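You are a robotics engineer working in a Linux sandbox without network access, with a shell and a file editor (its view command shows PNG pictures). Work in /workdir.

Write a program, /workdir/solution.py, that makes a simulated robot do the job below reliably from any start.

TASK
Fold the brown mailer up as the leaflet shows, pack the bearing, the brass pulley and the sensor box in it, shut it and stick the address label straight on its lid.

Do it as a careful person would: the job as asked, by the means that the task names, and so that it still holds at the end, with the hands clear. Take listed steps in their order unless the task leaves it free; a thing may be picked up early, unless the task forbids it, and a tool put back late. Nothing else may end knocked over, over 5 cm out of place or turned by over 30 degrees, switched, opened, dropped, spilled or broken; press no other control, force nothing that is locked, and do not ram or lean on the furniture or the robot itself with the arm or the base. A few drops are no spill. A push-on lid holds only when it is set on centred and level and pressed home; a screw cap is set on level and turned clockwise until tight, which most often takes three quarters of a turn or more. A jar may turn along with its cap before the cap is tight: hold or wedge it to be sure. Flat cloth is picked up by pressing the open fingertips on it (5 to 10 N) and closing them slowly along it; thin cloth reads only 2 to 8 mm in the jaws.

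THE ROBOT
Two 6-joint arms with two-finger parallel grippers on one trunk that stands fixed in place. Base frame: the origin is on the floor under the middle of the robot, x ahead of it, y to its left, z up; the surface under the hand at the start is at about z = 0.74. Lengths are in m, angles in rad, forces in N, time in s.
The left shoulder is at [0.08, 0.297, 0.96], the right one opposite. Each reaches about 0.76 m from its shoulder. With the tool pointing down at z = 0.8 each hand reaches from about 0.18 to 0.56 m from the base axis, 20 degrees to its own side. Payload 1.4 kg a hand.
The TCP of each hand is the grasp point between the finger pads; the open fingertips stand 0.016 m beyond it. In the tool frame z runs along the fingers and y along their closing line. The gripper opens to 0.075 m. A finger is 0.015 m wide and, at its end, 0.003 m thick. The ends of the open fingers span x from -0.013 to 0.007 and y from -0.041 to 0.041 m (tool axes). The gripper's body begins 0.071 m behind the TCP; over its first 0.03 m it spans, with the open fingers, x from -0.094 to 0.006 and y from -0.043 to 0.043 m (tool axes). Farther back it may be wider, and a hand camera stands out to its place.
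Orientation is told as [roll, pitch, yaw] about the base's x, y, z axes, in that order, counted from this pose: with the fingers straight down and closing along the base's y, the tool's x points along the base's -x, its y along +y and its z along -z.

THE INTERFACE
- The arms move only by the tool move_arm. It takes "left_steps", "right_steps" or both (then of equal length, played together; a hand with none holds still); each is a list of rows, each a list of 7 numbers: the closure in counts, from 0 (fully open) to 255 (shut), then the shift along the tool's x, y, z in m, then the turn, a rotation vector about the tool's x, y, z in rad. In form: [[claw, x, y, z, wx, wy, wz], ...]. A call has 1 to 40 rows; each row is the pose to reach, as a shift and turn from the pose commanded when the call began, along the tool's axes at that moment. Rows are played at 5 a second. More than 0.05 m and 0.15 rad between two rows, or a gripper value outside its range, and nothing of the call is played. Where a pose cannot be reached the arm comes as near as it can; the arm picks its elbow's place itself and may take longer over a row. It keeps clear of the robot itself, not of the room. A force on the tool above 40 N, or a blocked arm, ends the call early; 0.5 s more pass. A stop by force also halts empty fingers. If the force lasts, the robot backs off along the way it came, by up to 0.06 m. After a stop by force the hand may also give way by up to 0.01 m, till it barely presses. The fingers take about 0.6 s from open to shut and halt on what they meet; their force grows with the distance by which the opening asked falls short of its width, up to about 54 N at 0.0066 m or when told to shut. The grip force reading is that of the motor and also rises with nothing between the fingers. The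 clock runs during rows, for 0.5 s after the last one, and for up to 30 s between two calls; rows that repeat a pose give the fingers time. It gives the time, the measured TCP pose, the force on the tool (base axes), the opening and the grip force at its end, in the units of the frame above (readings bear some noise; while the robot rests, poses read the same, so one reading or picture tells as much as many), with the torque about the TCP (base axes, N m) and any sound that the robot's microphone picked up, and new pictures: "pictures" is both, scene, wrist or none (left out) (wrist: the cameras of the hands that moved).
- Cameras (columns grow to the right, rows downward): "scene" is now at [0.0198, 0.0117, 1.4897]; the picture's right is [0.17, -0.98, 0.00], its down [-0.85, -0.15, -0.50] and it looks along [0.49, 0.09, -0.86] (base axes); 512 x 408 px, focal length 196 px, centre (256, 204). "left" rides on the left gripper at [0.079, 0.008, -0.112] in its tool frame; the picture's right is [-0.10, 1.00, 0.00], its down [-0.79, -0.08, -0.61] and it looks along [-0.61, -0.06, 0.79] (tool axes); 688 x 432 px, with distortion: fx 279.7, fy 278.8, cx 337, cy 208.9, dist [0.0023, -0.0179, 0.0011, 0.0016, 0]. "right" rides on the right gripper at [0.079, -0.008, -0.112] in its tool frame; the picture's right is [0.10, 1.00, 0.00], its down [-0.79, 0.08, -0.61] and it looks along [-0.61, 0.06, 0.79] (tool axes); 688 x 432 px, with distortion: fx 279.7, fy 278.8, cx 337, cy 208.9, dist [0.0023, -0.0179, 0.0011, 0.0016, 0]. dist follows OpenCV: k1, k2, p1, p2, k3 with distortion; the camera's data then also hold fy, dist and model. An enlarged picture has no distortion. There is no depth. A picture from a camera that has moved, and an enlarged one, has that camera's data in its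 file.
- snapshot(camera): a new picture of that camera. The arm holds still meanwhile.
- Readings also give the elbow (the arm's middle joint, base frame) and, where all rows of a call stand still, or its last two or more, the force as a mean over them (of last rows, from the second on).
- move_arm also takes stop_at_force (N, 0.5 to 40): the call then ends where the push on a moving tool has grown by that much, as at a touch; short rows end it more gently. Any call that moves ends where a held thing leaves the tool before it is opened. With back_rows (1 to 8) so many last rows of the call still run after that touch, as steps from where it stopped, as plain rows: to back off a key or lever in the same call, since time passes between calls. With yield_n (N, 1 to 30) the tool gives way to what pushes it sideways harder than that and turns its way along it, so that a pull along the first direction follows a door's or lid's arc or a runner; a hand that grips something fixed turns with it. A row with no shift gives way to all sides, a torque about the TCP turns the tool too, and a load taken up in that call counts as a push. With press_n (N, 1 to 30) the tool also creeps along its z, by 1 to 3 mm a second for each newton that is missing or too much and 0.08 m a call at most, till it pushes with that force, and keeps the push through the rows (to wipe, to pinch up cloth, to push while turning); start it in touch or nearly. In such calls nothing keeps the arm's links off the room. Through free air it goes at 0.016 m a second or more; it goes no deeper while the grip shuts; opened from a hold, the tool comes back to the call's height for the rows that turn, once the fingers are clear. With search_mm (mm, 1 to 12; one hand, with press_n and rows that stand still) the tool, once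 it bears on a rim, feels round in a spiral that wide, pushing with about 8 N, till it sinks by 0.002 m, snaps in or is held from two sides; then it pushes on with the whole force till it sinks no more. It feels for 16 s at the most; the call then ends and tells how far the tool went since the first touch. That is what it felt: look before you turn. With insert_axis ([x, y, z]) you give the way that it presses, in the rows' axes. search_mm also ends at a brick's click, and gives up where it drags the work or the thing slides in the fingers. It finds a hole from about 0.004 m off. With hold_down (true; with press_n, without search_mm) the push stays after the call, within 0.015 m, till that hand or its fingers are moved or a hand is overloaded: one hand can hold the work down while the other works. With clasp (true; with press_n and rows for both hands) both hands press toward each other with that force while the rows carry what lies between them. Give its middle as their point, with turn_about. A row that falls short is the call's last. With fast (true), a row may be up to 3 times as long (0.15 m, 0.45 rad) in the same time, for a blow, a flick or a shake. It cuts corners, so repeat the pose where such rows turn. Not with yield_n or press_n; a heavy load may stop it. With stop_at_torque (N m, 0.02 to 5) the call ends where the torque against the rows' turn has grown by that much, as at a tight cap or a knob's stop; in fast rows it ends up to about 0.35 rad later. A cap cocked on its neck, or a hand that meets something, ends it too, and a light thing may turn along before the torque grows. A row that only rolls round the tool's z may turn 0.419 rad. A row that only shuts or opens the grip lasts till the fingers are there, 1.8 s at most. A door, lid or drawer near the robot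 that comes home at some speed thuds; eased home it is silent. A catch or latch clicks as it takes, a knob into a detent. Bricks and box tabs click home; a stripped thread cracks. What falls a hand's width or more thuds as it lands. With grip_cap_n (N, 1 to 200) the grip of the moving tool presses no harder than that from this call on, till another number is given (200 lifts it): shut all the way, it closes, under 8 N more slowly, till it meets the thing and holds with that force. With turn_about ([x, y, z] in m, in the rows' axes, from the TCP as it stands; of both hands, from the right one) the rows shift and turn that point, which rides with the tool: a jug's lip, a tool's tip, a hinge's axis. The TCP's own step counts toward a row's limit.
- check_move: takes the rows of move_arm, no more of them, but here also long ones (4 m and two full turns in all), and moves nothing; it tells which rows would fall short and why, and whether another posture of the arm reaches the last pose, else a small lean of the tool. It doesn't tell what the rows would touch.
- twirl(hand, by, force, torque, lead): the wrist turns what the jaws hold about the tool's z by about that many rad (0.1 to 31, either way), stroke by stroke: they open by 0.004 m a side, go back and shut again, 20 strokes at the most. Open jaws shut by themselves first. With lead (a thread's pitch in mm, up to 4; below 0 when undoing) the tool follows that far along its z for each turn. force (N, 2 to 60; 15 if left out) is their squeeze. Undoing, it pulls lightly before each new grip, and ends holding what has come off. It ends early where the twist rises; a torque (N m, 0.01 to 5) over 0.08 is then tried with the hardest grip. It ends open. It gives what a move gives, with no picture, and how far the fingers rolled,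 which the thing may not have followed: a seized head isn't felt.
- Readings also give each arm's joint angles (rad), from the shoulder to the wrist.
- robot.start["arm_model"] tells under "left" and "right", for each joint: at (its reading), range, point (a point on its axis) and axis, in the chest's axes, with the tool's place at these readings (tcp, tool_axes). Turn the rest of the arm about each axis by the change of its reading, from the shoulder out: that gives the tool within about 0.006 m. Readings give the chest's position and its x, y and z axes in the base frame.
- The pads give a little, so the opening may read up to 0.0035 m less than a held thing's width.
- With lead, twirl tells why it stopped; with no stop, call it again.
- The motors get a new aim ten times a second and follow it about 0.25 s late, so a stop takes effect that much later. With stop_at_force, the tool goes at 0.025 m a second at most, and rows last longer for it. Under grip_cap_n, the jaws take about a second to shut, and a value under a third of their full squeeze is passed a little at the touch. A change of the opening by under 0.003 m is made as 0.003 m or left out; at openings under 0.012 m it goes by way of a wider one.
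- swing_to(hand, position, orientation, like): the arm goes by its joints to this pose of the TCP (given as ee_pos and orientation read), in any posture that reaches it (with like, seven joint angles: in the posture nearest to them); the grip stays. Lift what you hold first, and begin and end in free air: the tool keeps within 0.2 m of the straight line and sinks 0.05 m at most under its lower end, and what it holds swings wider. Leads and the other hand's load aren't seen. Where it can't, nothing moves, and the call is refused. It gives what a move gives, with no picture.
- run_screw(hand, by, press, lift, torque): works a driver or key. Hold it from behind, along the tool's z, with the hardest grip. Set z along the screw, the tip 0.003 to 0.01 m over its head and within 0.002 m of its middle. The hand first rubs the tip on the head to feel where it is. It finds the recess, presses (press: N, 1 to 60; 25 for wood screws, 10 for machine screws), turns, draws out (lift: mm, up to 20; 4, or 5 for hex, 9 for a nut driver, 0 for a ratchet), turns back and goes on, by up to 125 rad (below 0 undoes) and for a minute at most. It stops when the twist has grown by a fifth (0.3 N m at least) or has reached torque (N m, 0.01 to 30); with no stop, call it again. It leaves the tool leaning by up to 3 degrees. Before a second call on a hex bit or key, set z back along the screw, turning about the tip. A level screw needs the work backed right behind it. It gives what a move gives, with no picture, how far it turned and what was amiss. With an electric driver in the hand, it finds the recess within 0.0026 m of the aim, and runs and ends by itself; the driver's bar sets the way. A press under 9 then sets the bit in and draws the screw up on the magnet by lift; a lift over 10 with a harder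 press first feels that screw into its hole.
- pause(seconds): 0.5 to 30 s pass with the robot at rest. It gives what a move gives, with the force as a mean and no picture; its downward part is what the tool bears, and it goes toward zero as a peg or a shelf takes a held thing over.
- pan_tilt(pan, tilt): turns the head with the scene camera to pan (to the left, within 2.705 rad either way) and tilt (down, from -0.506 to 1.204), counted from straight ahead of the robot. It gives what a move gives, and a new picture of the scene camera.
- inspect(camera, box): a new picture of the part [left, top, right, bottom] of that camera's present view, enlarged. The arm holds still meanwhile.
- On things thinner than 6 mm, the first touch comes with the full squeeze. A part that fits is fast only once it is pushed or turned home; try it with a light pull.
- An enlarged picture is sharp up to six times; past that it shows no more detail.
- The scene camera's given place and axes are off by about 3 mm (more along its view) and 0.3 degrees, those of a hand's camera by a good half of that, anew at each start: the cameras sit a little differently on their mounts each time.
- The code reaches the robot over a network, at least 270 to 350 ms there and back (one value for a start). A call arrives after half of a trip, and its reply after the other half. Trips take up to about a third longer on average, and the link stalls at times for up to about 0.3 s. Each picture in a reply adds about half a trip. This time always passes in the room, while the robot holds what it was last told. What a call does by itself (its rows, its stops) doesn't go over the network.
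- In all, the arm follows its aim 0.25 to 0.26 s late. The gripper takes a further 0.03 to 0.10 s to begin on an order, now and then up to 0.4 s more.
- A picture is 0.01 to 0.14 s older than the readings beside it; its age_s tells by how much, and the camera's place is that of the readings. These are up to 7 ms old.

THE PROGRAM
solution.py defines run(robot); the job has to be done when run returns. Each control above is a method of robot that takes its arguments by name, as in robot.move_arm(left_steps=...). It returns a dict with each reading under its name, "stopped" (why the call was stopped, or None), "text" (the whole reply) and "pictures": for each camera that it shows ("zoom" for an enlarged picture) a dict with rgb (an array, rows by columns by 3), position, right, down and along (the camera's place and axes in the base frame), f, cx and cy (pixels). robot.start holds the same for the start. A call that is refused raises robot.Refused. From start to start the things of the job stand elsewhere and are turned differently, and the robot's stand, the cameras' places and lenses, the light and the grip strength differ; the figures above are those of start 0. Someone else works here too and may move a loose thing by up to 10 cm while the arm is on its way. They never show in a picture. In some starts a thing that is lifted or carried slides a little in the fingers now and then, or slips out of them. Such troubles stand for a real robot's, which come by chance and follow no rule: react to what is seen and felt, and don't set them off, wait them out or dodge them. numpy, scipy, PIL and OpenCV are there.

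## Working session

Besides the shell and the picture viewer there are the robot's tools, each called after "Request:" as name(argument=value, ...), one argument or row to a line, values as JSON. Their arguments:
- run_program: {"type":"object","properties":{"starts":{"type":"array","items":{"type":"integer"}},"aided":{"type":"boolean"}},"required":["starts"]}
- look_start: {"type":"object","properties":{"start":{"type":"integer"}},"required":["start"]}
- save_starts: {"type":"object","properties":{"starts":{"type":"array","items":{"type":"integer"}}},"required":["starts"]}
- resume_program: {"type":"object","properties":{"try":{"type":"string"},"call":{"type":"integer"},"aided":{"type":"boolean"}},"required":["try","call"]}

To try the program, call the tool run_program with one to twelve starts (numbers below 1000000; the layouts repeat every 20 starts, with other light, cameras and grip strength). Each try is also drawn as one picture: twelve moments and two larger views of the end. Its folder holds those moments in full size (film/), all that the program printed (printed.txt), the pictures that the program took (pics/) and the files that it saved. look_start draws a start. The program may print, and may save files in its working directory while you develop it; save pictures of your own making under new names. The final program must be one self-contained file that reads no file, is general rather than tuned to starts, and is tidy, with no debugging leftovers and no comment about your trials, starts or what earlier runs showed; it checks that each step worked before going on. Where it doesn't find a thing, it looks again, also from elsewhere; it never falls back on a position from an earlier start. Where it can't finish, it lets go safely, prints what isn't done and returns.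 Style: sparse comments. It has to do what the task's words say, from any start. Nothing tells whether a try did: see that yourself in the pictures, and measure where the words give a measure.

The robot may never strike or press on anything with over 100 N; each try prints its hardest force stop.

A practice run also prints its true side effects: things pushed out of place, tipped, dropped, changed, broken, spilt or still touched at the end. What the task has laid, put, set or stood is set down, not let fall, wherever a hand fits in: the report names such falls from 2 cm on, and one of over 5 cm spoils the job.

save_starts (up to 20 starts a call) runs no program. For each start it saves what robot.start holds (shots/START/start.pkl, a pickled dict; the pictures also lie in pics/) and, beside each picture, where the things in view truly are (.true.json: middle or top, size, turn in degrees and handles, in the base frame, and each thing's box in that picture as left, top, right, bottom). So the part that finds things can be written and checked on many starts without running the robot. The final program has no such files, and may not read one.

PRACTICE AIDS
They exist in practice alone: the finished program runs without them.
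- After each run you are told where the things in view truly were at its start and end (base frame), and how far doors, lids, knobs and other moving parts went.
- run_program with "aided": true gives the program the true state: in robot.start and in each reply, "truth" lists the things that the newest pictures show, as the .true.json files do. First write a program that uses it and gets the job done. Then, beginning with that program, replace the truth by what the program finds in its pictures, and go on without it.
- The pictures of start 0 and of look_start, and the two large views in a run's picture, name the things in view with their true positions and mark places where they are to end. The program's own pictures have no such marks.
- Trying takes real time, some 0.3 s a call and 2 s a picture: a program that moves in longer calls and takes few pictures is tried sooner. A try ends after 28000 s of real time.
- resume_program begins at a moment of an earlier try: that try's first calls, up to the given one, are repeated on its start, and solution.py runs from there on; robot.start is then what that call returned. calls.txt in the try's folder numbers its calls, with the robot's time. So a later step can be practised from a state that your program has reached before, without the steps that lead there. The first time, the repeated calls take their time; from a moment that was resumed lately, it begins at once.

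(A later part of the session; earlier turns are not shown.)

```bash
cd /workdir; cat src/c_fold.py
```

```text
# ---------------------------------------------------------------- folding

def polar(angle):
    return np.array([np.cos(angle * DEG), np.sin(angle * DEG)])


def span(a, b, step):
    return np.linspace(a, b, int(np.ceil(abs(b - a) / step)) + 1)


def blend(t, keys):
    return np.array([np.interp(t, list(keys), column) for column in zip(*keys.values())])


class Folder:
    """Folds the mailer. Places are in mm: toward the hand's own side, toward the lid, and up."""

    def __init__(self, arms, box):
        self.arms, self.box = arms, box
        self.rise = {h: 0.0 for h in HANDS}

    def axes(self, h):
        return self.box.R * [-SIDE[h], 1, 1]

    def place(self, h, at, R, gap, push, finger):
        """The aim that puts the middle of the fingertips, or the tip toward `finger`, at this place."""
        M = self.axes(h)
        lever = np.zeros(3) if finger is None else R[:, 1] * np.sign(R[:, 1] @ M @ finger) * gap * MM / 2
        p = self.box.centre + M @ at * MM + Z * self.rise[h]
        return Aim(p - lever, R, gap * MM, M @ push, np.cross(lever, M @ push))

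    def aim(self, h, at, pose, gap=0, push=(0, 0, 0), finger=None):
        """pose: the camera's turn from the front to the hand's own side, then the leans to that side and the front."""
        yaw, out, front = np.array(pose) * DEG
        lean = self.axes(h) @ [np.tan(out), 1e-9 - np.tan(front), 0]
        R = tool(self.box.yaw + np.pi / 2 - SIDE[h] * yaw, lean, np.arctan(np.linalg.norm(lean)))
        corner = max(4 * R[2, 0], -6 * R[2, 0]) + 2.5 * abs(R[2, 1])
        return self.place(h, at + corner * Z, R, gap, push, finger)

    def slanted(self, h, at, up, edge, push=(0, 0, 0), gap=0, finger=None):
        """Fingers that slant along `up`, their pads along `edge` and the camera away from it."""
        M, up = self.axes(h), unit(up)
        x = M @ unit((up @ edge) * up - edge)
        return self.place(h, at, np.column_stack([x, np.cross(x, M @ up), -M @ up]), gap, push, finger)

    def touched(self, h, sunk=3):
        """Takes the height at which the fingertip bears as the true one."""
        a = self.arms.aim[h]
        self.rise[h] += np.clip(self.arms.pose(h)[0][2] - a.p[2] - sunk * MM - 0.1 * MM * a.push[2], -8 * MM, 8 * MM)

    def hold(self, h, u, v, pose, force=18):
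        a = self.aim(h, (u, v, 2.6), pose)
        return [a.but(Z * z * MM) for z in (70, 22, 11, 7, 3.5, 0)] + [a.but(push=-Z * f) for f in (1, 2, 4, force)]

    def land(self, h, at, pose, gap=0, finger=None):
        a = self.aim(h, (*at, 0), pose, gap, finger=finger)
        return ([a.but(Z * z * MM) for z in (70, 22, 11, 7, 3.5, 0, -3)]
                + [self.aim(h, (*at, -3), pose, gap, (0, 0, -f), finger) for f in (1, 2, 4)])

    def clear(self, h, by=0.07):
        a = self.arms.aim[h].but(push=0 * Z, twist=0 * Z)
        return [a, a.but(Z * by)]

    def pry(self, h, hinge, length, pose, thrust, lift, angle):
        """Presses a pad on the edge of a flat panel and turns the panel up by friction."""
        A = self.arms
        hinge = np.array([*hinge, 0.0])

        def at(t, out=0.0, push=(0, 0), spin=(0, 0)):
            c, s = polar(t)
            radial, across = s * Z + c * X, c * Z - s * X
            f = -push[0] * X - push[1] * Z - spin[0] * radial + spin[1] * across
            return self.aim(h, hinge + (length + out) * radial, pose, 70, f, X)

        def turning(angles):
            return [at(t, spin=(thrust * (1 - t / 300), lift * min(1, 0.15 + t / 12))) for t in angles]

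        first = 390 / length
        for attempt in range(5):
            if attempt:
                A.go({h: [at(12), at(12, 11)] + self.land(h, (hinge + (length + 11) * X)[:2], pose, 70, X)[2:]})
            self.touched(h)
            way = [at(0, s, (f, 5)) for s, f in ((10, 1), (10, 2), (8, 3), (4, 3.5), (0, 3.5), (0, 4.5))]
            way += [at(0, 0, (f, 5)) for f in span(5.5, max(5.5, thrust), 2)]
            way += [at(0, 0, (thrust, down)) for down in (3, 1, 0)]
            A.go({h: way + turning(first * np.array([0.12, 0.37, 0.62, 1]))})
            self.note('edge', h, OTHER[h])
            if (at(0).p - A.pose(h)[0]) @ self.axes(h) @ X < 0.022:
                break
        return turning(span(1.6 * first, angle, 0.9 * first)), [at(angle - 8, spin=(thrust / 3, lift / 3)), at(angle - 15, 2), at(angle - 15, 14)]

    def pinch(self, h, grip, wide, force):
        """Comes from the side to a panel that has been turned up a little, and shuts the jaws on it."""
        side, under = self.axes(h) @ X, grip.R[:, 1] * SIDE[h]
        way = [grip.but(side * u * MM + Z * z * MM - under * 0.008, gap=wide * MM + 0.016)
               for u, z in ((36, 30), (36, 8), (34, 0), (22, 0), (10, 0))]
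        self.arms.go({h: way + [grip.but(gap=wide * MM)] + [grip] * 5}, grip_cap_n=force)

    def on_ear(self, h, wall, push=0.0):
        """The aim for jaws that hold a front ear, with the front wall at this angle."""
        c, s = polar(wall)
        t, n = np.array([0, -c, s]), np.array([0, s, c])
        up = unit([0.64 - 0.12 * s, 0.2, 0.75])
        w = unit(up - (up @ t) * t)
        return self.slanted(h, (85, -51.5, 1.3) + 36 * t + 17 * w, up, -t, push * (n - 0.5 * X))

    def front_wall(self, h):
        """Turns up an ear and lifts the front wall by it."""
        A, o = self.arms, OTHER[h]
        pose = (-5, 7, 4)
        A.go({h: [self.aside(h)] + self.land(h, (144, -72), pose, 70, X), o: self.hold(o, 36, -24, (50, 32, -4), 21)})
        up, off = self.pry(h, (85, -72), 48.3, pose, 6, 3, 48)
        A.go({h: up + up[-1:] + off})
        self.pinch(h, self.on_ear(h, 0), 24, 18)
        self.note('ear pinched', h, o, look=(85, -70))
        way = [self.on_ear(h, t, min(7, t / 3)) for t in span(6, 56, 7)]
        A.go({h: way + way[-1:]})
        self.note('lifted', h, o, look=(85, -70))
        free = self.on_ear(h, 24).but(gap=0.024)
        A.go({h: [self.on_ear(h, 38, 2), self.on_ear(h, 24), free, free, free.but(-free.R[:, 2] * 0.04)]}, grip_cap_n=200)

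    def on_wall(self, h, wall, gap=0, push=(0, 0), depth=24, u=72):
        """The aim for jaws astride the end of the front wall, the outer pad on its top edge."""
        t, n = np.array([0, *polar(180 - wall)]), np.array([0, *polar(90 - wall)])
        hand = np.array([0, *polar(180 - max(wall, 72))])
        slant = np.interp(wall, (40, 76), (32, 41)) * DEG
        p = (u, -51.5, 1.3) + 54 * t - depth * hand - 1.3 * n * (gap > 0)
        return self.slanted(h, np.maximum(p, (0, -200, 6)), np.cos(slant) * hand + np.sin(slant) * X, -X, (0, *push), gap, -Y)

    def front_over(self, h):
        """Gets behind the front wall, pushes it up, then grips it and bends it over."""
        A, o = self.arms, OTHER[h]
        start = self.on_wall(h, 15, 70).but(-self.axes(h) @ Y * 0.012)
        way = [self.aim(h, (115, -85, 80), (45, 28, 8), 70), start.but(Z * 0.055), start.but(Z * 0.015), start]
        way += [self.on_wall(h, 18, 70, (2, 0)), self.on_wall(h, 20, 70, (5, 1))]
        for t in span(26, 76, 8):
            thrust, across = np.interp(t, (35, 70), (4.5, 0)), np.interp(t, (20, 34, 76), (1.5, 4.5, 5.5))
            push = across * polar(90 - t) - thrust * polar(180 - t)
            way.append(self.on_wall(h, t, np.interp(t, (30, 76), (70, 34)), push, np.interp(t, (35, 76), (20, 24))))
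        A.go({h: way + way[-1:]})
        self.note('pushed', h, o, look=(0, -51))
        A.go({h: [self.on_wall(h, 76, 20, (4, 0)), self.on_wall(h, 78, 0, (2, -1))] + [self.on_wall(h, 80, 0, (0, -3))] * 4})
        self.note('gripped', h, o, look=(0, -51))
        A.go({o: self.clear(o, 0.03) + [self.aside(o)]})
        way = [self.on_wall(h, t, 0, (0, -5)).but(twist=-0.3 * self.box.u) for t in span(86, 144, 8)]
        A.go({h: way + way[-1:]})
        self.note('bent', h, look=(0, -51))
        free = self.on_wall(h, 82).but(gap=0.03)
        way = [self.on_wall(h, t, 0, (0, -3)) for t in span(130, 82, 12)]
        A.go({h: way + [free, free, free.but(Z * 0.05)]})
        self.note('released', h, look=(0, -51))

    def on_wing(self, h, wall, push=(0, 0)):
        """The aim for jaws that hold a wing, with the back wall and the lid at this angle."""
        t = np.array([0, *polar(min(wall * 1.04, 137))])
        up = unit([0.66, -0.28, 0.7])
        p = np.array([77, *((51.5, 1.3) + 53 * polar(wall))]) + 58 * t + 30 * unit(up - (up @ t) * t) - 8 * up
        return self.slanted(h, p, up, t, (0, *push))

    def press_wall(self, h, end, wall, force=0.0, above=0.0):
        """The aim for a fingertip on the outside of the back (end 1) or front (end -1) wall, bent far over."""
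        v, z = (51.5, 1.3) + 43 * polar(wall) + 1.3 * polar(wall - 90)
        return self.aim(h, (45, v * end, z + above), (90, 28, -15 * end), 0, (0, 0, -force))

    def back_wall(self, h):
        """Turns up a wing of the lid, and by it bends the back wall over."""
        A, o = self.arms, OTHER[h]
        pose = (-10, 6, 18)
        A.go({h: self.land(h, (133, 166), pose, 70, X), o: self.clear(o, 0.04) + self.hold(o, 55, 150, (35, 24, 24))})
        up, off = self.pry(h, (77, 166), 45, pose, 6.5, 3.5, 55)
        A.go({h: up + up[-1:] + off})
        self.pinch(h, self.on_wing(h, 0), 28, 14)
        self.note('wing pinched', h, o)
        A.go({o: self.clear(o, 0.05) + self.hold(o, 40, 5, (80, 21, 3), 21)})
        way = [self.on_wing(h, t, min(3.5, t / 6) * polar(90 + t)) for t in span(6, 74, 10)]
        A.go({h: way + [self.on_wing(h, t) for t in (62, 50, 38)]})
        A.go({o: self.clear(o, 0.06) + self.hold(o, 132, -5, (-15, 32, 6), 22)})
        self.note('moved', h, o)
        way = [self.on_wing(h, t, t / 32 * polar(np.interp(t, (0, 105, 136), (90, 195, 265)))).but(-Z * 0.004 * (t < 110))
               for t in span(50, 136, 10)]
        A.go({h: way + way[-1:]})
        self.note('wall 136', h, o, look=(0, 51))
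        beside = self.aim(o, (145, 15, 65), (30, 32, -8))
        A.go({o: self.clear(o, 0.02) + [beside, self.press_wall(o, 1, 135, 0, 35), self.press_wall(o, 1, 135, 0, 5)]})
        self.note('beside', h, o, look=(0, 51))
        A.go({h: [self.on_wing(h, t, (0, -2)) for t in (138, 143, 148, 153, 156)],
              o: [self.press_wall(o, 1, t, f) for t, f in ((138, 1), (143, 3), (148, 6), (153, 9), (156, 9))]})
        self.note('pressed', h, o, look=(0, 51))
        A.go({h: [self.on_wing(h, t, (0, -2)) for t in (159, 162, 162)],
              o: [self.press_wall(o, 1, t, f) for t, f in ((159, 11), (162, 13), (162, 13))]})
        self.note('pressed', h, o, look=(0, 51))
        A.go({h: [self.on_wing(h, t, (0, -2)) for t in (165, 168, 168)],
              o: [self.press_wall(o, 1, t, f) for t, f in ((165, 15), (168, 17), (168, 17))]})
        self.note('pressed', h, o, look=(0, 51))
        A.go({h: [self.on_wing(h, t, (0, -2.5)) for t in (160, 148, 136, 136, 136)],
              o: [self.press_wall(o, 1, 160, 8), self.press_wall(o, 1, 148, 2), self.press_wall(o, 1, 135), self.press_wall(o, 1, 135, 0, 35), beside]})
        A.go({o: [self.aside(o)]})
        way = [self.on_wing(h, t, (0, (90 - t) / 15)) for t in span(126, 90, 12)]
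        free = way[-1].but(gap=0.03)
        A.go({h: way + [free, free, free.but(-free.R[:, 2] * 0.05)]}, grip_cap_n=200)
        self.note('released', h, o, look=(0, 51))

    def steady(self, h, box, depth=26, u=56):
        """Grips the front wall, slides the mailer to a new place and presses it down there."""
        def at(wall, gap=0, down=0):
            return self.on_wall(h, wall, gap, (0, -down), depth, u)
        wide = at(82).but(gap=0.04)
        way = [self.aside(h), wide.but(Z * 0.05), wide] + [at(82)] * 4
        self.box = box
        self.arms.go({h: way + [at(84)] * 2 + [at(86, 0, 4), at(88, 0, 16)]}, step=0.02)

    def aside(self, h):
        return self.aim(h, (165, -20, 110), (30, 15, 8))

    def ear(self, h, end):
        """Sweeps an ear of the back (end 1) or front (end -1) wall round till it nearly meets its wall."""
        A = self.arms
        poses = ({-30: (10, 52, 24), 30: (10, 52, 34), 68: (15, 52, 38), 85: (45, 47, 38), 100: (75, 46, 32), 115: (90, 44, 26)}
                 if end > 0 else {0: (55, 28, 18), 75: (75, 32, 10), 150: (82, 45, -5)})

        def at(t, r=36, push=0.0):
            u, v = (85, 56 if end > 0 else 53) + r * polar(-t) + 4 * polar(90 - t)
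            f = push * polar(-90 - t)
            return self.aim(h, (u, v * end, 19 if end > 0 else 14), blend(t, poses), 0, (f[0], f[1] * end, 0))

        side = self.axes(h) @ X
        start = at(-30, 42)
        A.go({h: [start.but(side * 0.04 + Z * 0.06), start.but(side * 0.03 + Z * 0.01), start]})
        self.note('ear start', h)
        way = [at(t, 38, max(0, t / 110, (t - 110) / 16)) for t in span(-10, 156, 15)]
        A.go({h: way + way[-1:]})
        self.note('ear over', h, look=(85, 0))
        way = [at(t) for t in span(135, 75, 20)]
        A.go({h: way + [way[-1].but(side * 0.03 + Z * 0.05)]})
        self.note('ear free', h, look=(85, 0))

    def upright(self, h):
        """Pulls the back wall upright by its ear."""
        def at(wall, gap=0, push=0, u=85):
            v, z = (51.5, 1.3) + 30 * polar(wall) + 25 * polar(wall + 90)
            return self.aim(h, (u, v, z - 3), (0, 0, wall - 47), gap, (0, -push / 4, -push)).but(twist=self.box.u * push / 35)
        A = self.arms
        wide = at(72, 50, u=88)
        A.go({h: [wide.but(Z * 0.06 - self.box.v * 0.02), wide.but(Z * 0.02), wide, at(72, 20)] + [at(72)] * 4}, grip_cap_n=200)
        A.go({h: [at(77, 0, 3), at(83, 0, 6), at(89, 0, 9)] + [at(94, 0, 11)] * 3})
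        self.note('ear down', h, look=(85, 0))
        free = at(90, 30)
        A.go({h: [at(90, 0, 3), at(90)] + [free] * 3 + [free.but(Z * 0.05 - self.box.v * 0.03)]})
        self.note('let go', h, look=(85, 0))

    def let_go(self, h, gap=0.03, by=0.07):
        a = self.arms.aim[h].but(push=0 * Z, twist=0 * Z)
        self.arms.go({h: [a] + [a.but(gap=gap)] * 3 + [a.but(-a.R[:, 2] * by, gap=gap), self.aside(h)]}, grip_cap_n=200)

    def side_top(self, h):
        """Turns up the inner wall of a side and bends it well over."""
        A, v, pose = self.arms, -30, (-6, 6, 20)
        A.go({h: self.land(h, (212, v), pose, 70, X)})
        way = self.pry(h, (125, v), 75.5, pose, 4, 2, 30)[0]
        way += [self.aim(h, (u, v, z), pose, 70, (-f, 0, 0), X) for u, z, f in ((170, 42, 2), (150, 44, 1.5), (128, 44, 1.5), (112, 41, 1))]
        way += [self.aim(h, (105, v, 34), pose, 70, (-0.5, 0, -1), X)] * 2
        A.go({h: way})
        self.note('top bent', h, look=(120, 0))
        A.go({h: [self.aim(h, (u, v, z), pose, 70, finger=X) for u, z in ((118, 52), (140, 70), (165, 85))]})
        self.note('top free', h, look=(120, 0))

    def side_wall(self, h):
        """Shovels the outer wall up, then squeezes the inner wall down over the ears till its tab is in the slot."""
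        A, v = self.arms, -20

        def at(u, z, out, gap, push=(0, 0)):
            return self.aim(h, (u, v, z), (0, out, 22), gap, (push[0], 0, push[1]), X)

        way = [at(185, 50, 42, 75)] + self.land(h, (160, v), (0, 42, 22), 75, X)[1:]
        A.go({h: way})
        self.touched(h)
        way = [at(u, 0, 42, 75, (-f, -1.5)) for u, f in ((156, 1), (150, 2), (144, 3), (140, 4), (139, 5))]
        for t in (3, 7, 12, *span(19, 92, 10)):
            thrust, across = np.interp(t, (20, 60), (5, 0.5)), np.interp(t, (0, 25, 90), (0.5, 3, 4))
            u, z = (88.3, 1.3) + np.interp(t, (10, 50), (50, 43)) * polar(t) + 2 * polar(t - 90)
            way.append(at(u, z, 42, 75, across * polar(t + 90) - thrust * polar(t)))
        A.go({h: way + way[-1:]})
        self.note('side up', h, look=(85, 0))

    def side_down(self, h):
        """Squeezes the inner wall down over the ears, then drags it lower till its tab clicks into the slot."""
        A, v = self.arms, -20

        def at(u, z, out, gap, push=(0, 0)):
            return self.aim(h, (u, v, z), (0, out, 22), gap, (push[0], 0, push[1]), X)

        A.go({h: [at(90, z, out, gap, (-f, -d)) for z, out, gap, f, d in (
            (44, 40, 56, 4, 0), (44, 34, 44, 4, 0), (40, 27, 42, 3.5, 0.5), (35, 20, 40, 3, 1.5), (26, 10, 38, 2, 3), (18, 2, 36, 1, 3))]})
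        A.clicked = False
        for attempt in range(4):
            A.go({h: [self.on_side(h, 30, 0, 19, -10)] * 2 + [self.on_side(h, 0, 0, 19, -10)] * 5
                  + [self.on_side(h, 0, 0, 19, out) for out in (-4, 3, 3, 0, 0)]}, grip_cap_n=200)
            self.note('squeezed', h, look=(85, 0))
            if A.gap(h) < 0.012:
                way = [self.on_side(h, 0, 4 + roll / 2 + 2 * attempt, 19, -roll).but(twist=SIDE[h] * self.box.v * roll / 8.5)
                       for roll in (4, 8, 12, 15, 15, 15)]
                A.go({h: way})
                self.note('rolled', h, look=(85, 0))
                A.go({h: [way[-1].but(gap=0.012), way[2].but(gap=0.02), self.on_side(h, 30, 0, 19, -8), self.on_side(h, 30)]})
                if A.clicked:
                    return
        raise Failed('a side wall does not latch')

    def on_side(self, h, gap=0, down=0, z=26, out=0):
        return self.aim(h, (85 - out / 2, -20, z), (0, out, 22), gap, (0, 0, -down))

    def hold_side(self, h, box=None):
        """Grips a finished side wall, slides the mailer to a new place and presses it down there."""
        self.arms.go({h: [self.on_side(h, 30)] + [self.on_side(h)] * 5}, grip_cap_n=200)
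        self.box = box or self.box
        way = [self.on_side(h, 0, f).but(twist=SIDE[h] * self.box.v * f / 30) for f in (0, 0, 4, 12)]
        self.arms.go({h: way}, step=0.02)

    def by_wing(self, h, u, v, gap, push=(0, 0, 0), z=110):
        """The aim for jaws that come from the side, astride the upright lid; the left ones pass under the tuck flap."""
        up, edge = ((0.83, 0.03, 0.56), -Z) if h == 'left' else ((0.76, -0.03, 0.65), Z)
        return self.slanted(h, (u, 53 + v, z), up, edge, push, gap)

    def hold_lid(self, h):
        way = [self.aside(h), self.by_wing(h, 150, 0, 44, z=150), self.by_wing(h, 125, 0, 44), self.by_wing(h, 56, 0, 44)]
        self.arms.go({h: way + [self.by_wing(h, 56, 0, 0)] * 6 + [self.by_wing(h, 56, 0, 0, (0, 0, -7))]}, grip_cap_n=200)

    def wing(self, h):
        """Sweeps a wing forward with one finger till it is inside the jaws."""
        path = (145, 22, 0, 0), (113, 20, 0, 0), (112, 0, 0, 1), (108, -18, 1, 2), (96, -30, 1.5, 1.5), (78, -33, 2, 0), (64, -31, 2, -0.5), (52, -27, 2, 0)
        self.arms.go({h: [self.by_wing(h, 145, 0, 54, z=125)] + [self.by_wing(h, u, v + 27, 54, (-inward, -forward, 0)) for u, v, inward, forward in path]})
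        self.note('wing over', h, OTHER[h], look=(85, 50))

    def first_wing(self, h):
        """Squeezes the wing so far that it springs back square."""
        A = self.arms
        self.wing(h)
        A.go({h: [self.by_wing(h, 51, -7, 17, (-1, 0, 0))] * 5}, grip_cap_n=200)
        A.go({h: [self.by_wing(h, u, -8, 44, z=z) for u, z in ((52, 110), (56, 110), (85, 110), (110, 125))] + [self.aside(h)]})
        self.note('wing free', h, OTHER[h], look=(85, 50))

    def last_wing(self, h):
        """Folds the second wing while the other hand holds the tuck flap, then holds the lid through it."""
        A, o = self.arms, OTHER[h]
        way = [self.aside(o).but(Z * 0.09)] + [self.on_lid(o, 89, along, 0, gap) for along, gap in ((165, 36), (112, 36))]
        A.go({o: way + [self.on_lid(o, 89, 112)] * 5 + [self.on_lid(o, 89, 112, push=(-8, 0))]})
        self.note('flap pinched', h, o, look=(0, 50))
        A.go({h: [self.by_wing(h, 56, 0, gap) for gap in (0, 30, 44, 44)]})
        self.wing(h)
        A.go({h: [self.by_wing(h, 51, -7, 17, (-1, 0, 0))] * 2 + [self.by_wing(h, 52, -1.3, 0)] * 4 + [self.by_wing(h, 52, -1.3, 0, (0, 0, -7))]})
        self.note('wing squeezed', h, o, look=(85, 50))
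        A.go({o: [self.on_lid(o, 89, along, 0, gap) for along, gap in ((112, 0), (112, 30), (112, 30), (165, 30))]})

    def on_lid(self, h, lid, along, over=0.0, gap=0, push=(0, 0), lean=None, finger=None):
        """The aim for jaws at the lid's far edge; `lid` is its slope, `along` and `over` count from its hinge."""
        t, n = np.array([0, *polar(180 - lid)]), np.array([0, *polar(90 - lid)])
        hand = t if lean is None else np.array([0, *polar(90 + lean)])
        return self.slanted(h, (-10, 52.3, 54.5) + along * t + over * n, hand + 0.85 * X, -X, push[0] * t + push[1] * n, gap, finger)

    def flap(self, h):
        """Pushes the tuck flap over with one finger while the other hand holds the lid, and stays on it."""
        A, o = self.arms, OTHER[h]

        def at(t, force):
            up, front = (33 - t / 12) * polar(t)
            return self.on_lid(h, 89, 100 + up, 2 - front, 50, force * polar(-90 - t) - 1.5 * polar(-t), finger=-Y)

        def against(way):
            return [held.but(push=held.push - self.box.v * f, twist=self.box.u * f * 0.06) for f in (a.push @ self.box.v for a in way)]

        start = self.on_lid(h, 89, 133, 18, 50, finger=-Y)
        A.go({h: [start.but(Z * 0.032), start]})
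        A.settle(h)
        held, force, t = A.aim[o], 9.0, 0
        way = [at(0, 2), at(0, 5)]
        for _ in range(7):
            way += [at(min(t + ahead, 85), force) for ahead in (8, 16, 24, 24)]
            A.go({h: way, o: against(way)})
            tip = (A.pose(h)[0] - at(90, 0).p) / MM
            was, t, way = t, np.arctan2(25 - tip @ self.box.v, tip[2]) / DEG, []
            self.note('flap %.0f force %.1f' % (t, force), h, o, look=(0, 50))
            force += np.clip((was + 24 - t) / 12, -1.5, 1.5)
            if t > 75:
                break
        A.go({h: self.squeeze_flap(h), o: [held]}, grip_cap_n=200)
        self.note('flap held', h, o, look=(0, 50))

    def squeeze_flap(self, h):
        return [self.on_lid(h, 89, along, 1.5, gap, (-f, 0), finger=Y) for along, gap, f in
                ((92, 36, 7), (84, 30, 7), (78, 24, 6), (78, 16, 4), (78, 16, 2), (78, 16, 1), (78, 16, 1))]

    def shut(self, h):
        """Squeezes the tuck flap, lowers the lid by it and lets the flap spring out behind the front wall."""
        A = self.arms
        o = OTHER[h]
        A.go({o: [self.by_wing(o, u, -5, gap) for u, gap in ((52, 0), (52, 14), (52, 14), (75, 16), (100, 20), (135, 20))] + [self.aside(o)]})
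        self.note('flap squeezed', h, look=(0, 50))
        way = [self.on_lid(h, t, 78, 1.5, 16, finger=Y).but(push=-Z * 4, twist=self.box.u * 0.15) for t in span(84, 37, 10)]
        A.go({h: way + way[-1:]})
        self.note('lowered', h, look=(0, 0))
        A.go({h: [self.on_lid(h, t, 78, 1.3, gap, (0, -3), lean, Y) for t, lean, gap in
                  ((31, 52, 16), (26, 48, 19), (21, 45, 19), (15, 42, 22), (15, 42, 22))]})
        self.note('entered', h, look=(0, 0))
        A.go({h: [self.on_lid(h, t, 78, 1.3, gap, (0, -3.5), lean, Y) for t, lean, gap in ((14, 30, 31), (13, 15, 44), (12, 8, 56))]})
        self.note('unrolled', h, look=(0, 0))
        A.go({h: [self.on_lid(h, t, 78, 1.3, 56, (0, -f), 8, Y) for t, f in ((10, 5), (4, 7), (0, 9), (-1, 10), (-1, 10))]})
        self.note('home', h, look=(0, 0))
        A.go({h: self.clear(h, 0.12) + [self.aside(h).but(Z * 0.08)]})
        self.note('off', h, look=(0, 0))
```

```bash
cd /workdir; cat src/x_dbg.py; cat src/e5.py; cat mk lg wz
```

```text
import sys, time, pickle
sys.stdout = open('log.txt', 'w', buffering=1)
np.set_printoptions(linewidth=200, suppress=True)
T0 = time.time()
TRUTH = {}


def show(A, h, tag=''):
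    p, R = A.pose(h); a = A.aim[h]
    print('[%.0f/%.0f]' % (A.reply['time_s'], time.time() - T0), tag, h[0], np.round(p * 1000), 'err', np.round((p - a.p) * 1000, 1),
          'rot', np.round(rotvec(R @ a.R.T) / DEG, 1), 'F', np.round(A.force(h)), 'gap %.1f' % (A.gap(h) * 1000))


def angles(r):
    ab = lambda n: ''.join(w[0] for w in n.replace('brown mailer ', '').split()) if n != 'brown mailer lid' else 'lid'
    o = ' '.join('%s=%s' % (ab(t['name']), round(t['now'], 1) if 0.25 < abs(t['now']) < 5 or 'back wall' in t['name'] else round(t['now'])) for t in sorted(r.get('truth', []), key=lambda t: t['name']) if 'now' in t and abs(t['now']) > 1.9)
    for t in r.get('truth', []):
        if t['name'] == 'brown mailer': o += ' | %s yaw %s tilt %s' % (t['centre'], t['yaw'], t['tilt'])
    for key, name, sg in (('bw', 'back ear', 1), ('fw', 'front ear', -1), ('L', 'wing', 1)):
        if key + '=' in o: continue
        for t in r.get('truth', []):
            if name in t['name'] and 'axis' in t and 'F' in TRUTH:
                ax = np.array(t['axis']); ax *= np.sign(ax[2])
                if ax[2] > 0.05: o += ' (%s %.1f)' % (key, np.arctan2(ax[2], sg * ax @ TRUTH['F'].box.v) / DEG); break
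    if 'click' in r['text']: o += ' CLICK'
    return o


def truepose(r):
    m = [t for t in r['truth'] if t['name'] == 'brown mailer'][0]
    a0 = m['yaw'] * DEG
    d = [wrap(np.arctan2(t['axis'][1], t['axis'][0]) - a0, np.pi / 2) for t in r['truth'] if 'axis' in t and abs(t['axis'][2]) < 0.05]
    d = [x for x in d if abs(x) < 0.03]
    return np.array(m['centre'][:2] + [0.74]), a0 + (np.mean(d) if d else 0)


def peek(A, P, half=50, tag=''):
    if 'sp' not in TRUTH: TRUTH['sp'] = A.robot.snapshot(camera='scene')['pictures']['scene']
    p = TRUTH['sp']; d = P - np.array(p['position']); z = d @ p['along']
    c = np.array([p['cx'] + p['f'] * (d @ p['right']) / z, p['cy'] + p['f'] * (d @ p['down']) / z])
    b = half * 408 / 512
    r = A.robot.inspect(camera='scene', box=[int(c[0] - half), int(c[1] - b), int(c[0] + half), int(c[1] + b)])
    print('   ', tag, angles(r))
    return r


PARK = {h: Aim([0.25, 0.5 * SIDE[h], 0.99], DOWN, OPEN) for h in HANDS}


def calibrate(A, box):
    cal = {h: Calibration(h) for h in HANDS}
    mid = box.at(0, 50)
    x = np.clip(mid[0], 0.33, 0.40); y = np.clip(mid[1], -0.08, 0.08)
    poses = [((0, .10, .10), -20), ((0, .13, .07), -70), ((-.03, .11, .12), -45)]
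    for k, (d, yaw) in enumerate(poses):
        A.go({h: [Aim(np.array([x + d[0], y + d[1] * SIDE[h], TABLE + d[2]]), tool(yaw * DEG * SIDE[h], Y * SIDE[h], 0.15 if k != 1 else 0), OPEN)] for h in HANDS}, step=0.045, pictures='wrist')
        for h in HANDS:
            ok = cal[h].add(A, View(A.reply['pictures'][h]), box)
    for h in HANDS:
        print(h, len(cal[h].shots), np.round(cal[h].x[:6] / DEG, 2), np.round(cal[h].x[6:9] * 1000, 1))
        A.aim[h] = Aim(*A.pose(h), OPEN)
    return cal


class Counted:
    def __init__(self, robot):
        self.r, self.n, self.last = robot, 0, robot.start
        self.start, self.Refused = robot.start, robot.Refused

    def __getattr__(self, name):
        def call(**k):
            self.n += 1
            self.last = getattr(self.r, name)(**k)
            return self.last
        return call


def note(F, tag, *hands, look=None):
    A = F.arms; o = '%3d [%.0f] %s:' % (A.robot.n, A.reply['time_s'], tag)
    for h in hands:
        p, R = A.pose(h); a = A.aim[h]; M = F.axes(h)
        o += ' %s %s err %s gap %.0f F %s' % (h[0], np.round(M.T @ (p - F.box.centre) * 1000).astype(int), np.round(M.T @ (p - a.p) * 1000).astype(int), A.gap(h) * 1000, np.round(M.T @ A.force(h)).astype(int))
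        if tag == 'landed': o += ' rise %.1f' % (F.rise[h] * 1000)
    if 'click' in A.reply['text']: o += ' CLICK'
    print(o)
    if look is not None:
        r = peek(A, F.box.centre + F.axes(hands[0]) @ [look[0] * 0.5, look[1] * 0.5, 30] * MM, 42)


class Pk(pickle.Pickler):
    def persistent_id(self, o):
        return o.__name__ if isinstance(o, type) and o.__module__ == Pk.__module__ else None

    def reducer_override(self, o):
        if type(o).__module__ == Pk.__module__ and not isinstance(o, type):
            return type(o).__new__, (type(o),), vars(o)
        return NotImplemented


class Upk(pickle.Unpickler):
    def persistent_load(self, name):
        return globals()[name]


def staged(robot, make, stages):
    try:
        staged_(robot, make, stages)
    except Exception:
        import traceback; print(traceback.format_exc()[-900:])
    try:
        A = TRUTH['F'].arms
        if TRUTH.get('park', False):
            A.go({h: [A.aim[h].but(push=0 * Z, twist=0 * Z), A.aim[h].but(Z * 0.08, push=0 * Z, twist=0 * Z), Aim([0.3, 0.56 * SIDE[h], 1.02], tool(0, -X - Y * SIDE[h], 0.9), 0.03)] for h in HANDS}, step=0.048, turn=0.145)
    except Exception as e:
        print(e)
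    robot.pan_tilt(pan=2.5, tilt=-0.5)


def staged_(robot, make, stages):
    import glob, os
    robot = Counted(robot); key = lambda r: (r['time_s'], tuple(r['left_ee_pos']), tuple(r['right_ee_pos']))
    k0 = 0
    if robot.start['time_s'] > 0:
        flat = lambda k: np.r_[k[0] / 200, k[1], k[2]]
        files = [f for f in sorted(glob.glob('/workdir/runs/*_%s/state_*.pkl' % os.getcwd().split('_')[-1]), reverse=True)
                 if abs(float(f[:-4].split('_')[-1]) - robot.start['time_s']) < 3] or sorted(glob.glob('/workdir/runs/*/state_*.pkl'), reverse=True)[:40]
        d, st = min(((np.linalg.norm(flat(s[0]) - flat(key(robot.start))), s) for s in (Upk(open(f, 'rb')).load() for f in files)), key=lambda x: x[0])
        print('resumed', st[1], 'mismatch %.4f' % d, robot.start['time_s'], st[0][0])
        _, done, robot.n, sa, sf = st
        F = make(robot, False); F.arms.__dict__.update(sa); F.__dict__.update(sf)
        k0 = [n for n, _ in stages].index(done) + 1
    else:
        F = make(robot, True)
    TRUTH['F'] = F
    for name, fn in stages[k0:]:
        fn(F)
        if robot.last is not F.arms.reply: F.arms.reply = robot.pause(seconds=0.5)
        print('== after', name, 'call', robot.n, 'real %d' % (time.time() - T0))
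        plain = lambda o, skip: {k: v for k, v in vars(o).items() if k not in skip}
        save = (key(F.arms.reply), name, robot.n, plain(F.arms, ('robot', 'reply')), plain(F, ('arms', 'robot')))
        with open('state_%s_%.1f.pkl' % (name, F.arms.reply["time_s"]), 'wb') as f: Pk(f).dump(save)


def tipzoom(A, h):
    c = (340, 175)
    A.robot.inspect(camera=h, box=[c[0] - 110, c[1] - 70, c[0] + 110, c[1] + 68])


def hpeek(F, cam, P, half=80, tag=''):
    A = F.arms
    p, R = A.pose(cam); s = SIDE[cam]
    at = p + R @ (np.array([0.079, 0.008 * s, -0.112 - TIP]))
    M = R @ np.array([[-0.10 * s, 1, 0], [-0.79, -0.08 * s, -0.61], [-0.61, -0.06 * s, 0.79]]).T
    d = M.T @ (P - at); c = np.array([337, 209]) + 279 * d[:2] / d[2]
    b = half * 432 / 688
    c = np.clip(c, [half, b], [688 - half, 432 - b])
    r = A.robot.inspect(camera=cam, box=[int(c[0] - half), int(c[1] - b), int(c[0] + half), int(c[1] + b)])
    print('   ', tag, angles(r))
    return r


Folder.note = note


def make(robot, fresh):
    A = Arms(robot)
    return Folder(A, Box(*truepose(robot.start)) if fresh else None)


def cal(F):
    F.arms.robot.pan_tilt(pan=0, tilt=1.1)
    F.cal = calibrate(F.arms, F.box)
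    F.w = 'left' if F.box.at(0, 150)[1] > 0 else 'right'
    F.o = OTHER[F.w]


def relook(F):
    r = peek(F.arms, F.box.at(0, 30), 70, 'relook')
    if any(t['name'] == 'brown mailer' for t in r['truth']): F.box = Box(*truepose(r))


def back(F):
    F.arms.go({F.w: [F.aside(F.w)]}); relook(F); F.back_wall(F.w)


def ears1(F):
    F.arms.go({F.w: [F.aside(F.w)], F.o: F.clear(F.o, 0.04) + [F.aside(F.o)]}); relook(F)
    F.steady(F.o, Box((0.405, 0.03), -90 * DEG)); print(F.box.centre); relook(F)
    F.ear(F.w, 1); F.ear(F.w, -1)


def swap(F):
    A = F.arms
    F.let_go(F.o); relook(F)
    F.hold_side(F.w, Box((0.405, -0.01), -90 * DEG)); relook(F)


def ears2(F):
    F.ear(F.o, 1); F.ear(F.o, -1)


def lid0(F):
    F.arms.go({F.o: F.clear(F.o, 0.06) + [F.aside(F.o)]})
    F.hold_side(F.w, Box((0.415, 0.02), -90 * DEG)); F.let_go(F.w); relook(F)


def wing1(F):
    F.hold_lid('left'); F.note('lid held', 'left'); F.first_wing('right')


def wing2(F):
    F.last_wing('left')


STAGES = [('cal', cal), ('lift', lambda F: F.front_wall(F.w)), ('front', lambda F: (relook(F), F.front_over(F.w))), ('back', back), ('ears1', ears1),
    ('again', lambda F: F.ear(F.w, 1)), ('upright', lambda F: F.upright(F.w)), ('top1', lambda F: F.side_top(F.w)), ('side1', lambda F: F.side_wall(F.w)), ('down1', lambda F: F.side_down(F.w)),
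    ('swap', swap), ('ears2', ears2), ('top2', lambda F: (relook(F), F.side_top(F.o))), ('side2', lambda F: F.side_wall(F.o)), ('down2', lambda F: F.side_down(F.o)),
    ('lid0', lid0), ('wing1', wing1), ('wing2', wing2), ('flap', lambda F: F.flap('right')), ('shut', lambda F: F.shut('right'))]


def run(robot):
    staged(robot, make, STAGES)


def lgrip(c, d, al, psi, gap=0.02, inn=-28):
    s = np.cross(Z, d); m = np.cos(al * DEG) * d - np.sin(al * DEG) * Z; y = -np.cross(m, s)
    z = np.cos(psi * DEG) * m + np.sin(psi * DEG) * s
    return Aim(c + d * inn * MM, np.column_stack([np.cross(y, z), y, z]), gap)


def lab(A, P, half=42):
    r = peek(A, P, half)
    print([(t['centre'], t['yaw'], t['tilt'], t['size'], t['foot_top_z']) for t in r['truth'] if 'label' in t['name'] and 'feeder' not in t['name']])


def label1(F):
    A = F.arms
    c, d = np.array([0.46, -0.329, 0.8155]), heading(-1 * DEG)
    g = lgrip(c, d, 20, -30, 0.024, -25)
    pre = g.but(-g.R[:, 2] * 0.04)
    A.go({'left': [PARK['left']], 'right': [Aim([0.33, -0.25, 0.92], tool(0.8), 0.024)]})
    A.swing('right', pre.but(Z * 0.05)); A.go({'right': [pre]}); A.settle('right'); show(A, 'right', 'pre'); lab(A, c)
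    A.go({'right': [g]}, step=0.012); A.settle('right'); show(A, 'right', 'in'); lab(A, c); hpeek(F, 'right', g.p, 110)
    A.go({'right': [g.but(gap=0)] * 6}, grip_cap_n=20); show(A, 'right', 'shut'); lab(A, c); hpeek(F, 'right', g.p, 110)
    A.go({'right': [g.but(Z * 0.015, gap=0)]}, step=0.005); show(A, 'right', 'up'); lab(A, c); hpeek(F, 'right', g.p, 110)
    A.go({'right': [g.but(Z * 0.06 - d * 0.02, gap=0)]}, step=0.01); show(A, 'right', 'up'); lab(A, c); hpeek(F, 'right', g.p + d * 0.02, 110)


STAGES += [('label1', label1)]


def shove(F):
    A, h = F.arms, 'left'
    F.box = Box((0.376, 0.019), -89 * DEG)
    at = lambda v, z, f=0: F.aim(h, (0, v, z), (0, 12, 30), 70, (0, f, 0))
    way = [F.aside(h), at(-75, 90), at(-72, 30), at(-58, 30, 1)]
    F.box = Box((0.45, 0.02), -90 * DEG)
    A.go({h: way + [at(-58, 30, 1)] * 2 + [at(-72, 32), at(-75, 90), F.aside(h)]}, step=0.02); relook(F)


def label2(F):
    A = F.arms
    c, d = F.box.at(18, 2, 54), F.box.v
    far = c + d * 0.039
    def at(t, al, gap=0, back=0):
        g = lgrip(far + 0.064 * (np.sin(t * DEG) * Z - np.cos(t * DEG) * d) - d * back * MM, d, al, -30, gap * MM, 0)
        return g.but(-g.R[:, 1] * gap * MM / 2)
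    g = at(29, 24)
    A.go({'right': [g.but(Z * 0.05), g.but(Z * 0.012)]}); A.settle('right'); show(A, 'right', 'over'); lab(A, c)
    A.go({'right': [g, at(20, 24), at(12, 24), at(12, 24)]}, step=0.005); show(A, 'right', 'down'); lab(A, c); hpeek(F, 'right', g.p + d * 0.02, 110)
    a = F.aim('left', (-18, 22, 54), (90, 33, -5))
    A.go({'left': [a.but(Z * z * MM) for z in (80, 22, 11, 7, 3.5, 0)] + [a.but(push=-Z * f) for f in (1, 2, 4, 10)]}); show(A, 'left', 'pin'); lab(A, c); hpeek(F, 'right', g.p + d * 0.02, 110)
    A.go({'right': [at(12, 24, 12)] * 4}); show(A, 'right', 'open')
    for back in (10, 20, 32):
        A.go({'right': [at(12, 24, 12, back)]}, step=0.005); show(A, 'right', 'back'); lab(A, c); hpeek(F, 'right', g.p + d * 0.02, 110)
    A.go({'right': [at(12, 24, 12, 40).but(Z * 0.05), Aim([0.33, -0.25, 0.92], tool(0.8), 0.024)]}); lab(A, c)


STAGES += [('shove', shove), ('label2', label2)]
#!/bin/bash
cd /workdir; cat src/a_core.py src/b_see.py src/c_fold.py src/x_dbg.py src/$1.py > solution.py; python3 -m py_compile solution.py
python3 dev/fake.py
#!/usr/bin/env python3
import sys,glob,re
for f in sorted(glob.glob('/workdir/runs/%s*/log.txt'%sys.argv[1])):
    print('##',f.split('/')[-2]); print(re.sub(' +',' ',re.sub(r' [a-z]+=-?0(?![.\d])','',open(f).read())),end='')
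#!/usr/bin/env python3
import sys,glob,os
from PIL import Image
kind=sys.argv[2]
fs=[f for f in sorted(glob.glob('/workdir/runs/%s*/pics/*zoom.png'%sys.argv[1])) if kind=='a' or (Image.open(f).width>600)==(kind=='w')]
if len(sys.argv)>5: fs=eval('fs[%s]'%sys.argv[5])
os.system('python3 /workdir/dev/mont.py %s %s %s'%(sys.argv[3],sys.argv[4],' '.join(fs)))
```

```bash
cd /workdir; ls dev; cat dev/chk.py dev/fake.py dev/mont.py; cat /tmp/c.py; wc -l dev/*.py; ls shots/0 shots/0/pics; ls runs/072_start1
```

```text
an1.py
an2.py
base.py
cal.pkl
chk.py
chk1.py
chk2.py
dp.py
fake.py
lab.py
lay.py
model.py
mont.py
mot.py
opt.py
opt2.py
tools.py
vis0.py
import sys
for f in ('src/a_core.py','src/b_see.py','src/c_fold.py','dev/model.py'): exec(open('/workdir/'+f).read())
x,y,yaw=map(float,sys.argv[2:5]) if len(sys.argv)>2 else (0.371,-0.027,-99)
box=Box((x,y),yaw*DEG); A=Mock(box); F=Folder(A,box); F.w='right'; F.o='left'
F.note=lambda t,*a,**k:print(t)
F.touched=lambda h:None
exec(open('/workdir/src/e6.py').read().split('\n',1)[1]) 
exec(sys.argv[1])
print(A.rows_n/5)
import pickle,sys,os,runpy,numpy as np,json
from scipy.spatial.transform import Rotation as Rot
D=np.diag([-1.,1,-1])
class Fake:
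    class Refused(Exception): pass
    def __init__(s,n):
        s.start=pickle.load(open(f'/workdir/shots/{n}/start.pkl','rb')); s.r=dict(s.start)
        T={}
        for c in ('scene','left','right'):
            for t in json.load(open(f'/workdir/shots/{n}/pics/000_{c}.true.json'))['things']: T.setdefault(t['name'],t)
        s.start['truth']=s.r['truth']=list(T.values()); s.r['text']='click'; s.r['stopped']=None
        s.r['pictures']=dict(s.r['pictures'],zoom=s.r['pictures']['scene'])
    def out(s,t): s.r=dict(s.r,time_s=s.r['time_s']+t); return s.r
    def move_arm(s,**k):
        n=0; s.r=dict(s.r)
        for h in('left','right'):
            rows=k.get(h+'_steps')
            if not rows: continue
            json.dumps(rows); n=len(rows); assert n<=40; a=np.vstack([np.zeros(7),rows]); assert np.isfinite(a).all()
            assert np.linalg.norm(np.diff(a[:,1:4],axis=0),axis=1).max()<=0.05
            R=Rot.from_euler('xyz',s.r[h+'_orientation']).as_matrix()@D
            s.r[h+'_ee_pos']=(s.r[h+'_ee_pos']+R@a[-1,1:4]).tolist()
            s.r[h+'_orientation']=Rot.from_matrix(R@Rot.from_rotvec(a[-1,4:]).as_matrix()@D).as_euler('xyz').tolist()
            s.r[h+'_finger_gap']=0.075*(1-a[-1,0]/255)
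        return s.out(n/5+0.9)
    def swing_to(s,hand,position,orientation,**k):
        s.r=dict(s.r); s.r[hand+'_ee_pos']=position; s.r[hand+'_orientation']=orientation; return s.out(2)
    def __getattr__(s,name): return lambda **k: s.out(0.5)
os.makedirs('/tmp/fake_start1',exist_ok=True); os.chdir('/tmp/fake_start1')
out=sys.stdout
runpy.run_path('/workdir/solution.py')['run'](Fake(int(sys.argv[1]) if len(sys.argv)>1 else 1))
sys.stdout.flush(); t=open('log.txt').read()
print(t[t.index('File')-50:] if 'File "' in t else 'smoke ok: '+[l for l in t.split('\n') if l][-1],file=out)
import sys,glob
from PIL import Image, ImageDraw
def mont(fs,cols=3,out='/tmp/m.png',scale=1.0):
    ims=[Image.open(f).convert('RGB') for f in fs]
    w=int(max(i.width for i in ims)*scale); h=int(max(i.height for i in ims)*scale)
    W=Image.new('RGB',(w*min(cols,len(ims)),h*((len(ims)+cols-1)//cols)))
    for i,(f,im) in enumerate(zip(fs,ims)):
        im=im.resize((int(im.width*scale),int(im.height*scale)),Image.LANCZOS)
        d=ImageDraw.Draw(im); t=f.split('/')[-1][:-4]
        d.rectangle([0,0,6*len(t)+4,12],fill='black'); d.text((2,0),t,fill='yellow')
        W.paste(im,(w*(i%cols),h*(i//cols)))
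    W.save(out)
if __name__=='__main__':
    mont(sys.argv[3:],int(sys.argv[1]),scale=float(sys.argv[2]))
base=dict(front=89,back=89,rfe=90,lfe=90,rbe=90,lbe=90,rout=90,lout=90,rtop=85,ltop=85,rin=95,lin=95,rwing=88,flap=100)
A.ang=dict(base); A.aim={'right':F.aside('right').but(Z*.08),'left':F.by_wing('left',56,0,0)}; A.sent={h:A.command(h,A.aim[h]) for h in HANDS}
A.skip=('lwing','lid','flap')
F.flap('right')
A.go({'left': [F.by_wing('left', 56, 0, gap) for gap in (0, 30, 44, 44)]}); F.wing('left')
A.skip=('lid','flap','lwing','rwing')
F.shut('right')
   20 dev/an1.py
   32 dev/an2.py
   36 dev/base.py
    9 dev/chk.py
   10 dev/chk1.py
   20 dev/chk2.py
   26 dev/dp.py
   33 dev/fake.py
   26 dev/lab.py
   26 dev/lay.py
  127 dev/model.py
   14 dev/mont.py
   71 dev/mot.py
   39 dev/opt.py
   29 dev/opt2.py
   25 dev/tools.py
   58 dev/vis0.py
  601 total
shots/0:
pics
start.pkl

shots/0/pics:
000_left.json
000_left.png
000_left.true.json
000_right.json
000_right.png
000_right.true.json
000_scene.json
000_scene.png
000_scene.true.json
calls.txt
film
film.png
log.txt
pics
printed.txt
solution.py
state_label1_446.4.pkl
```

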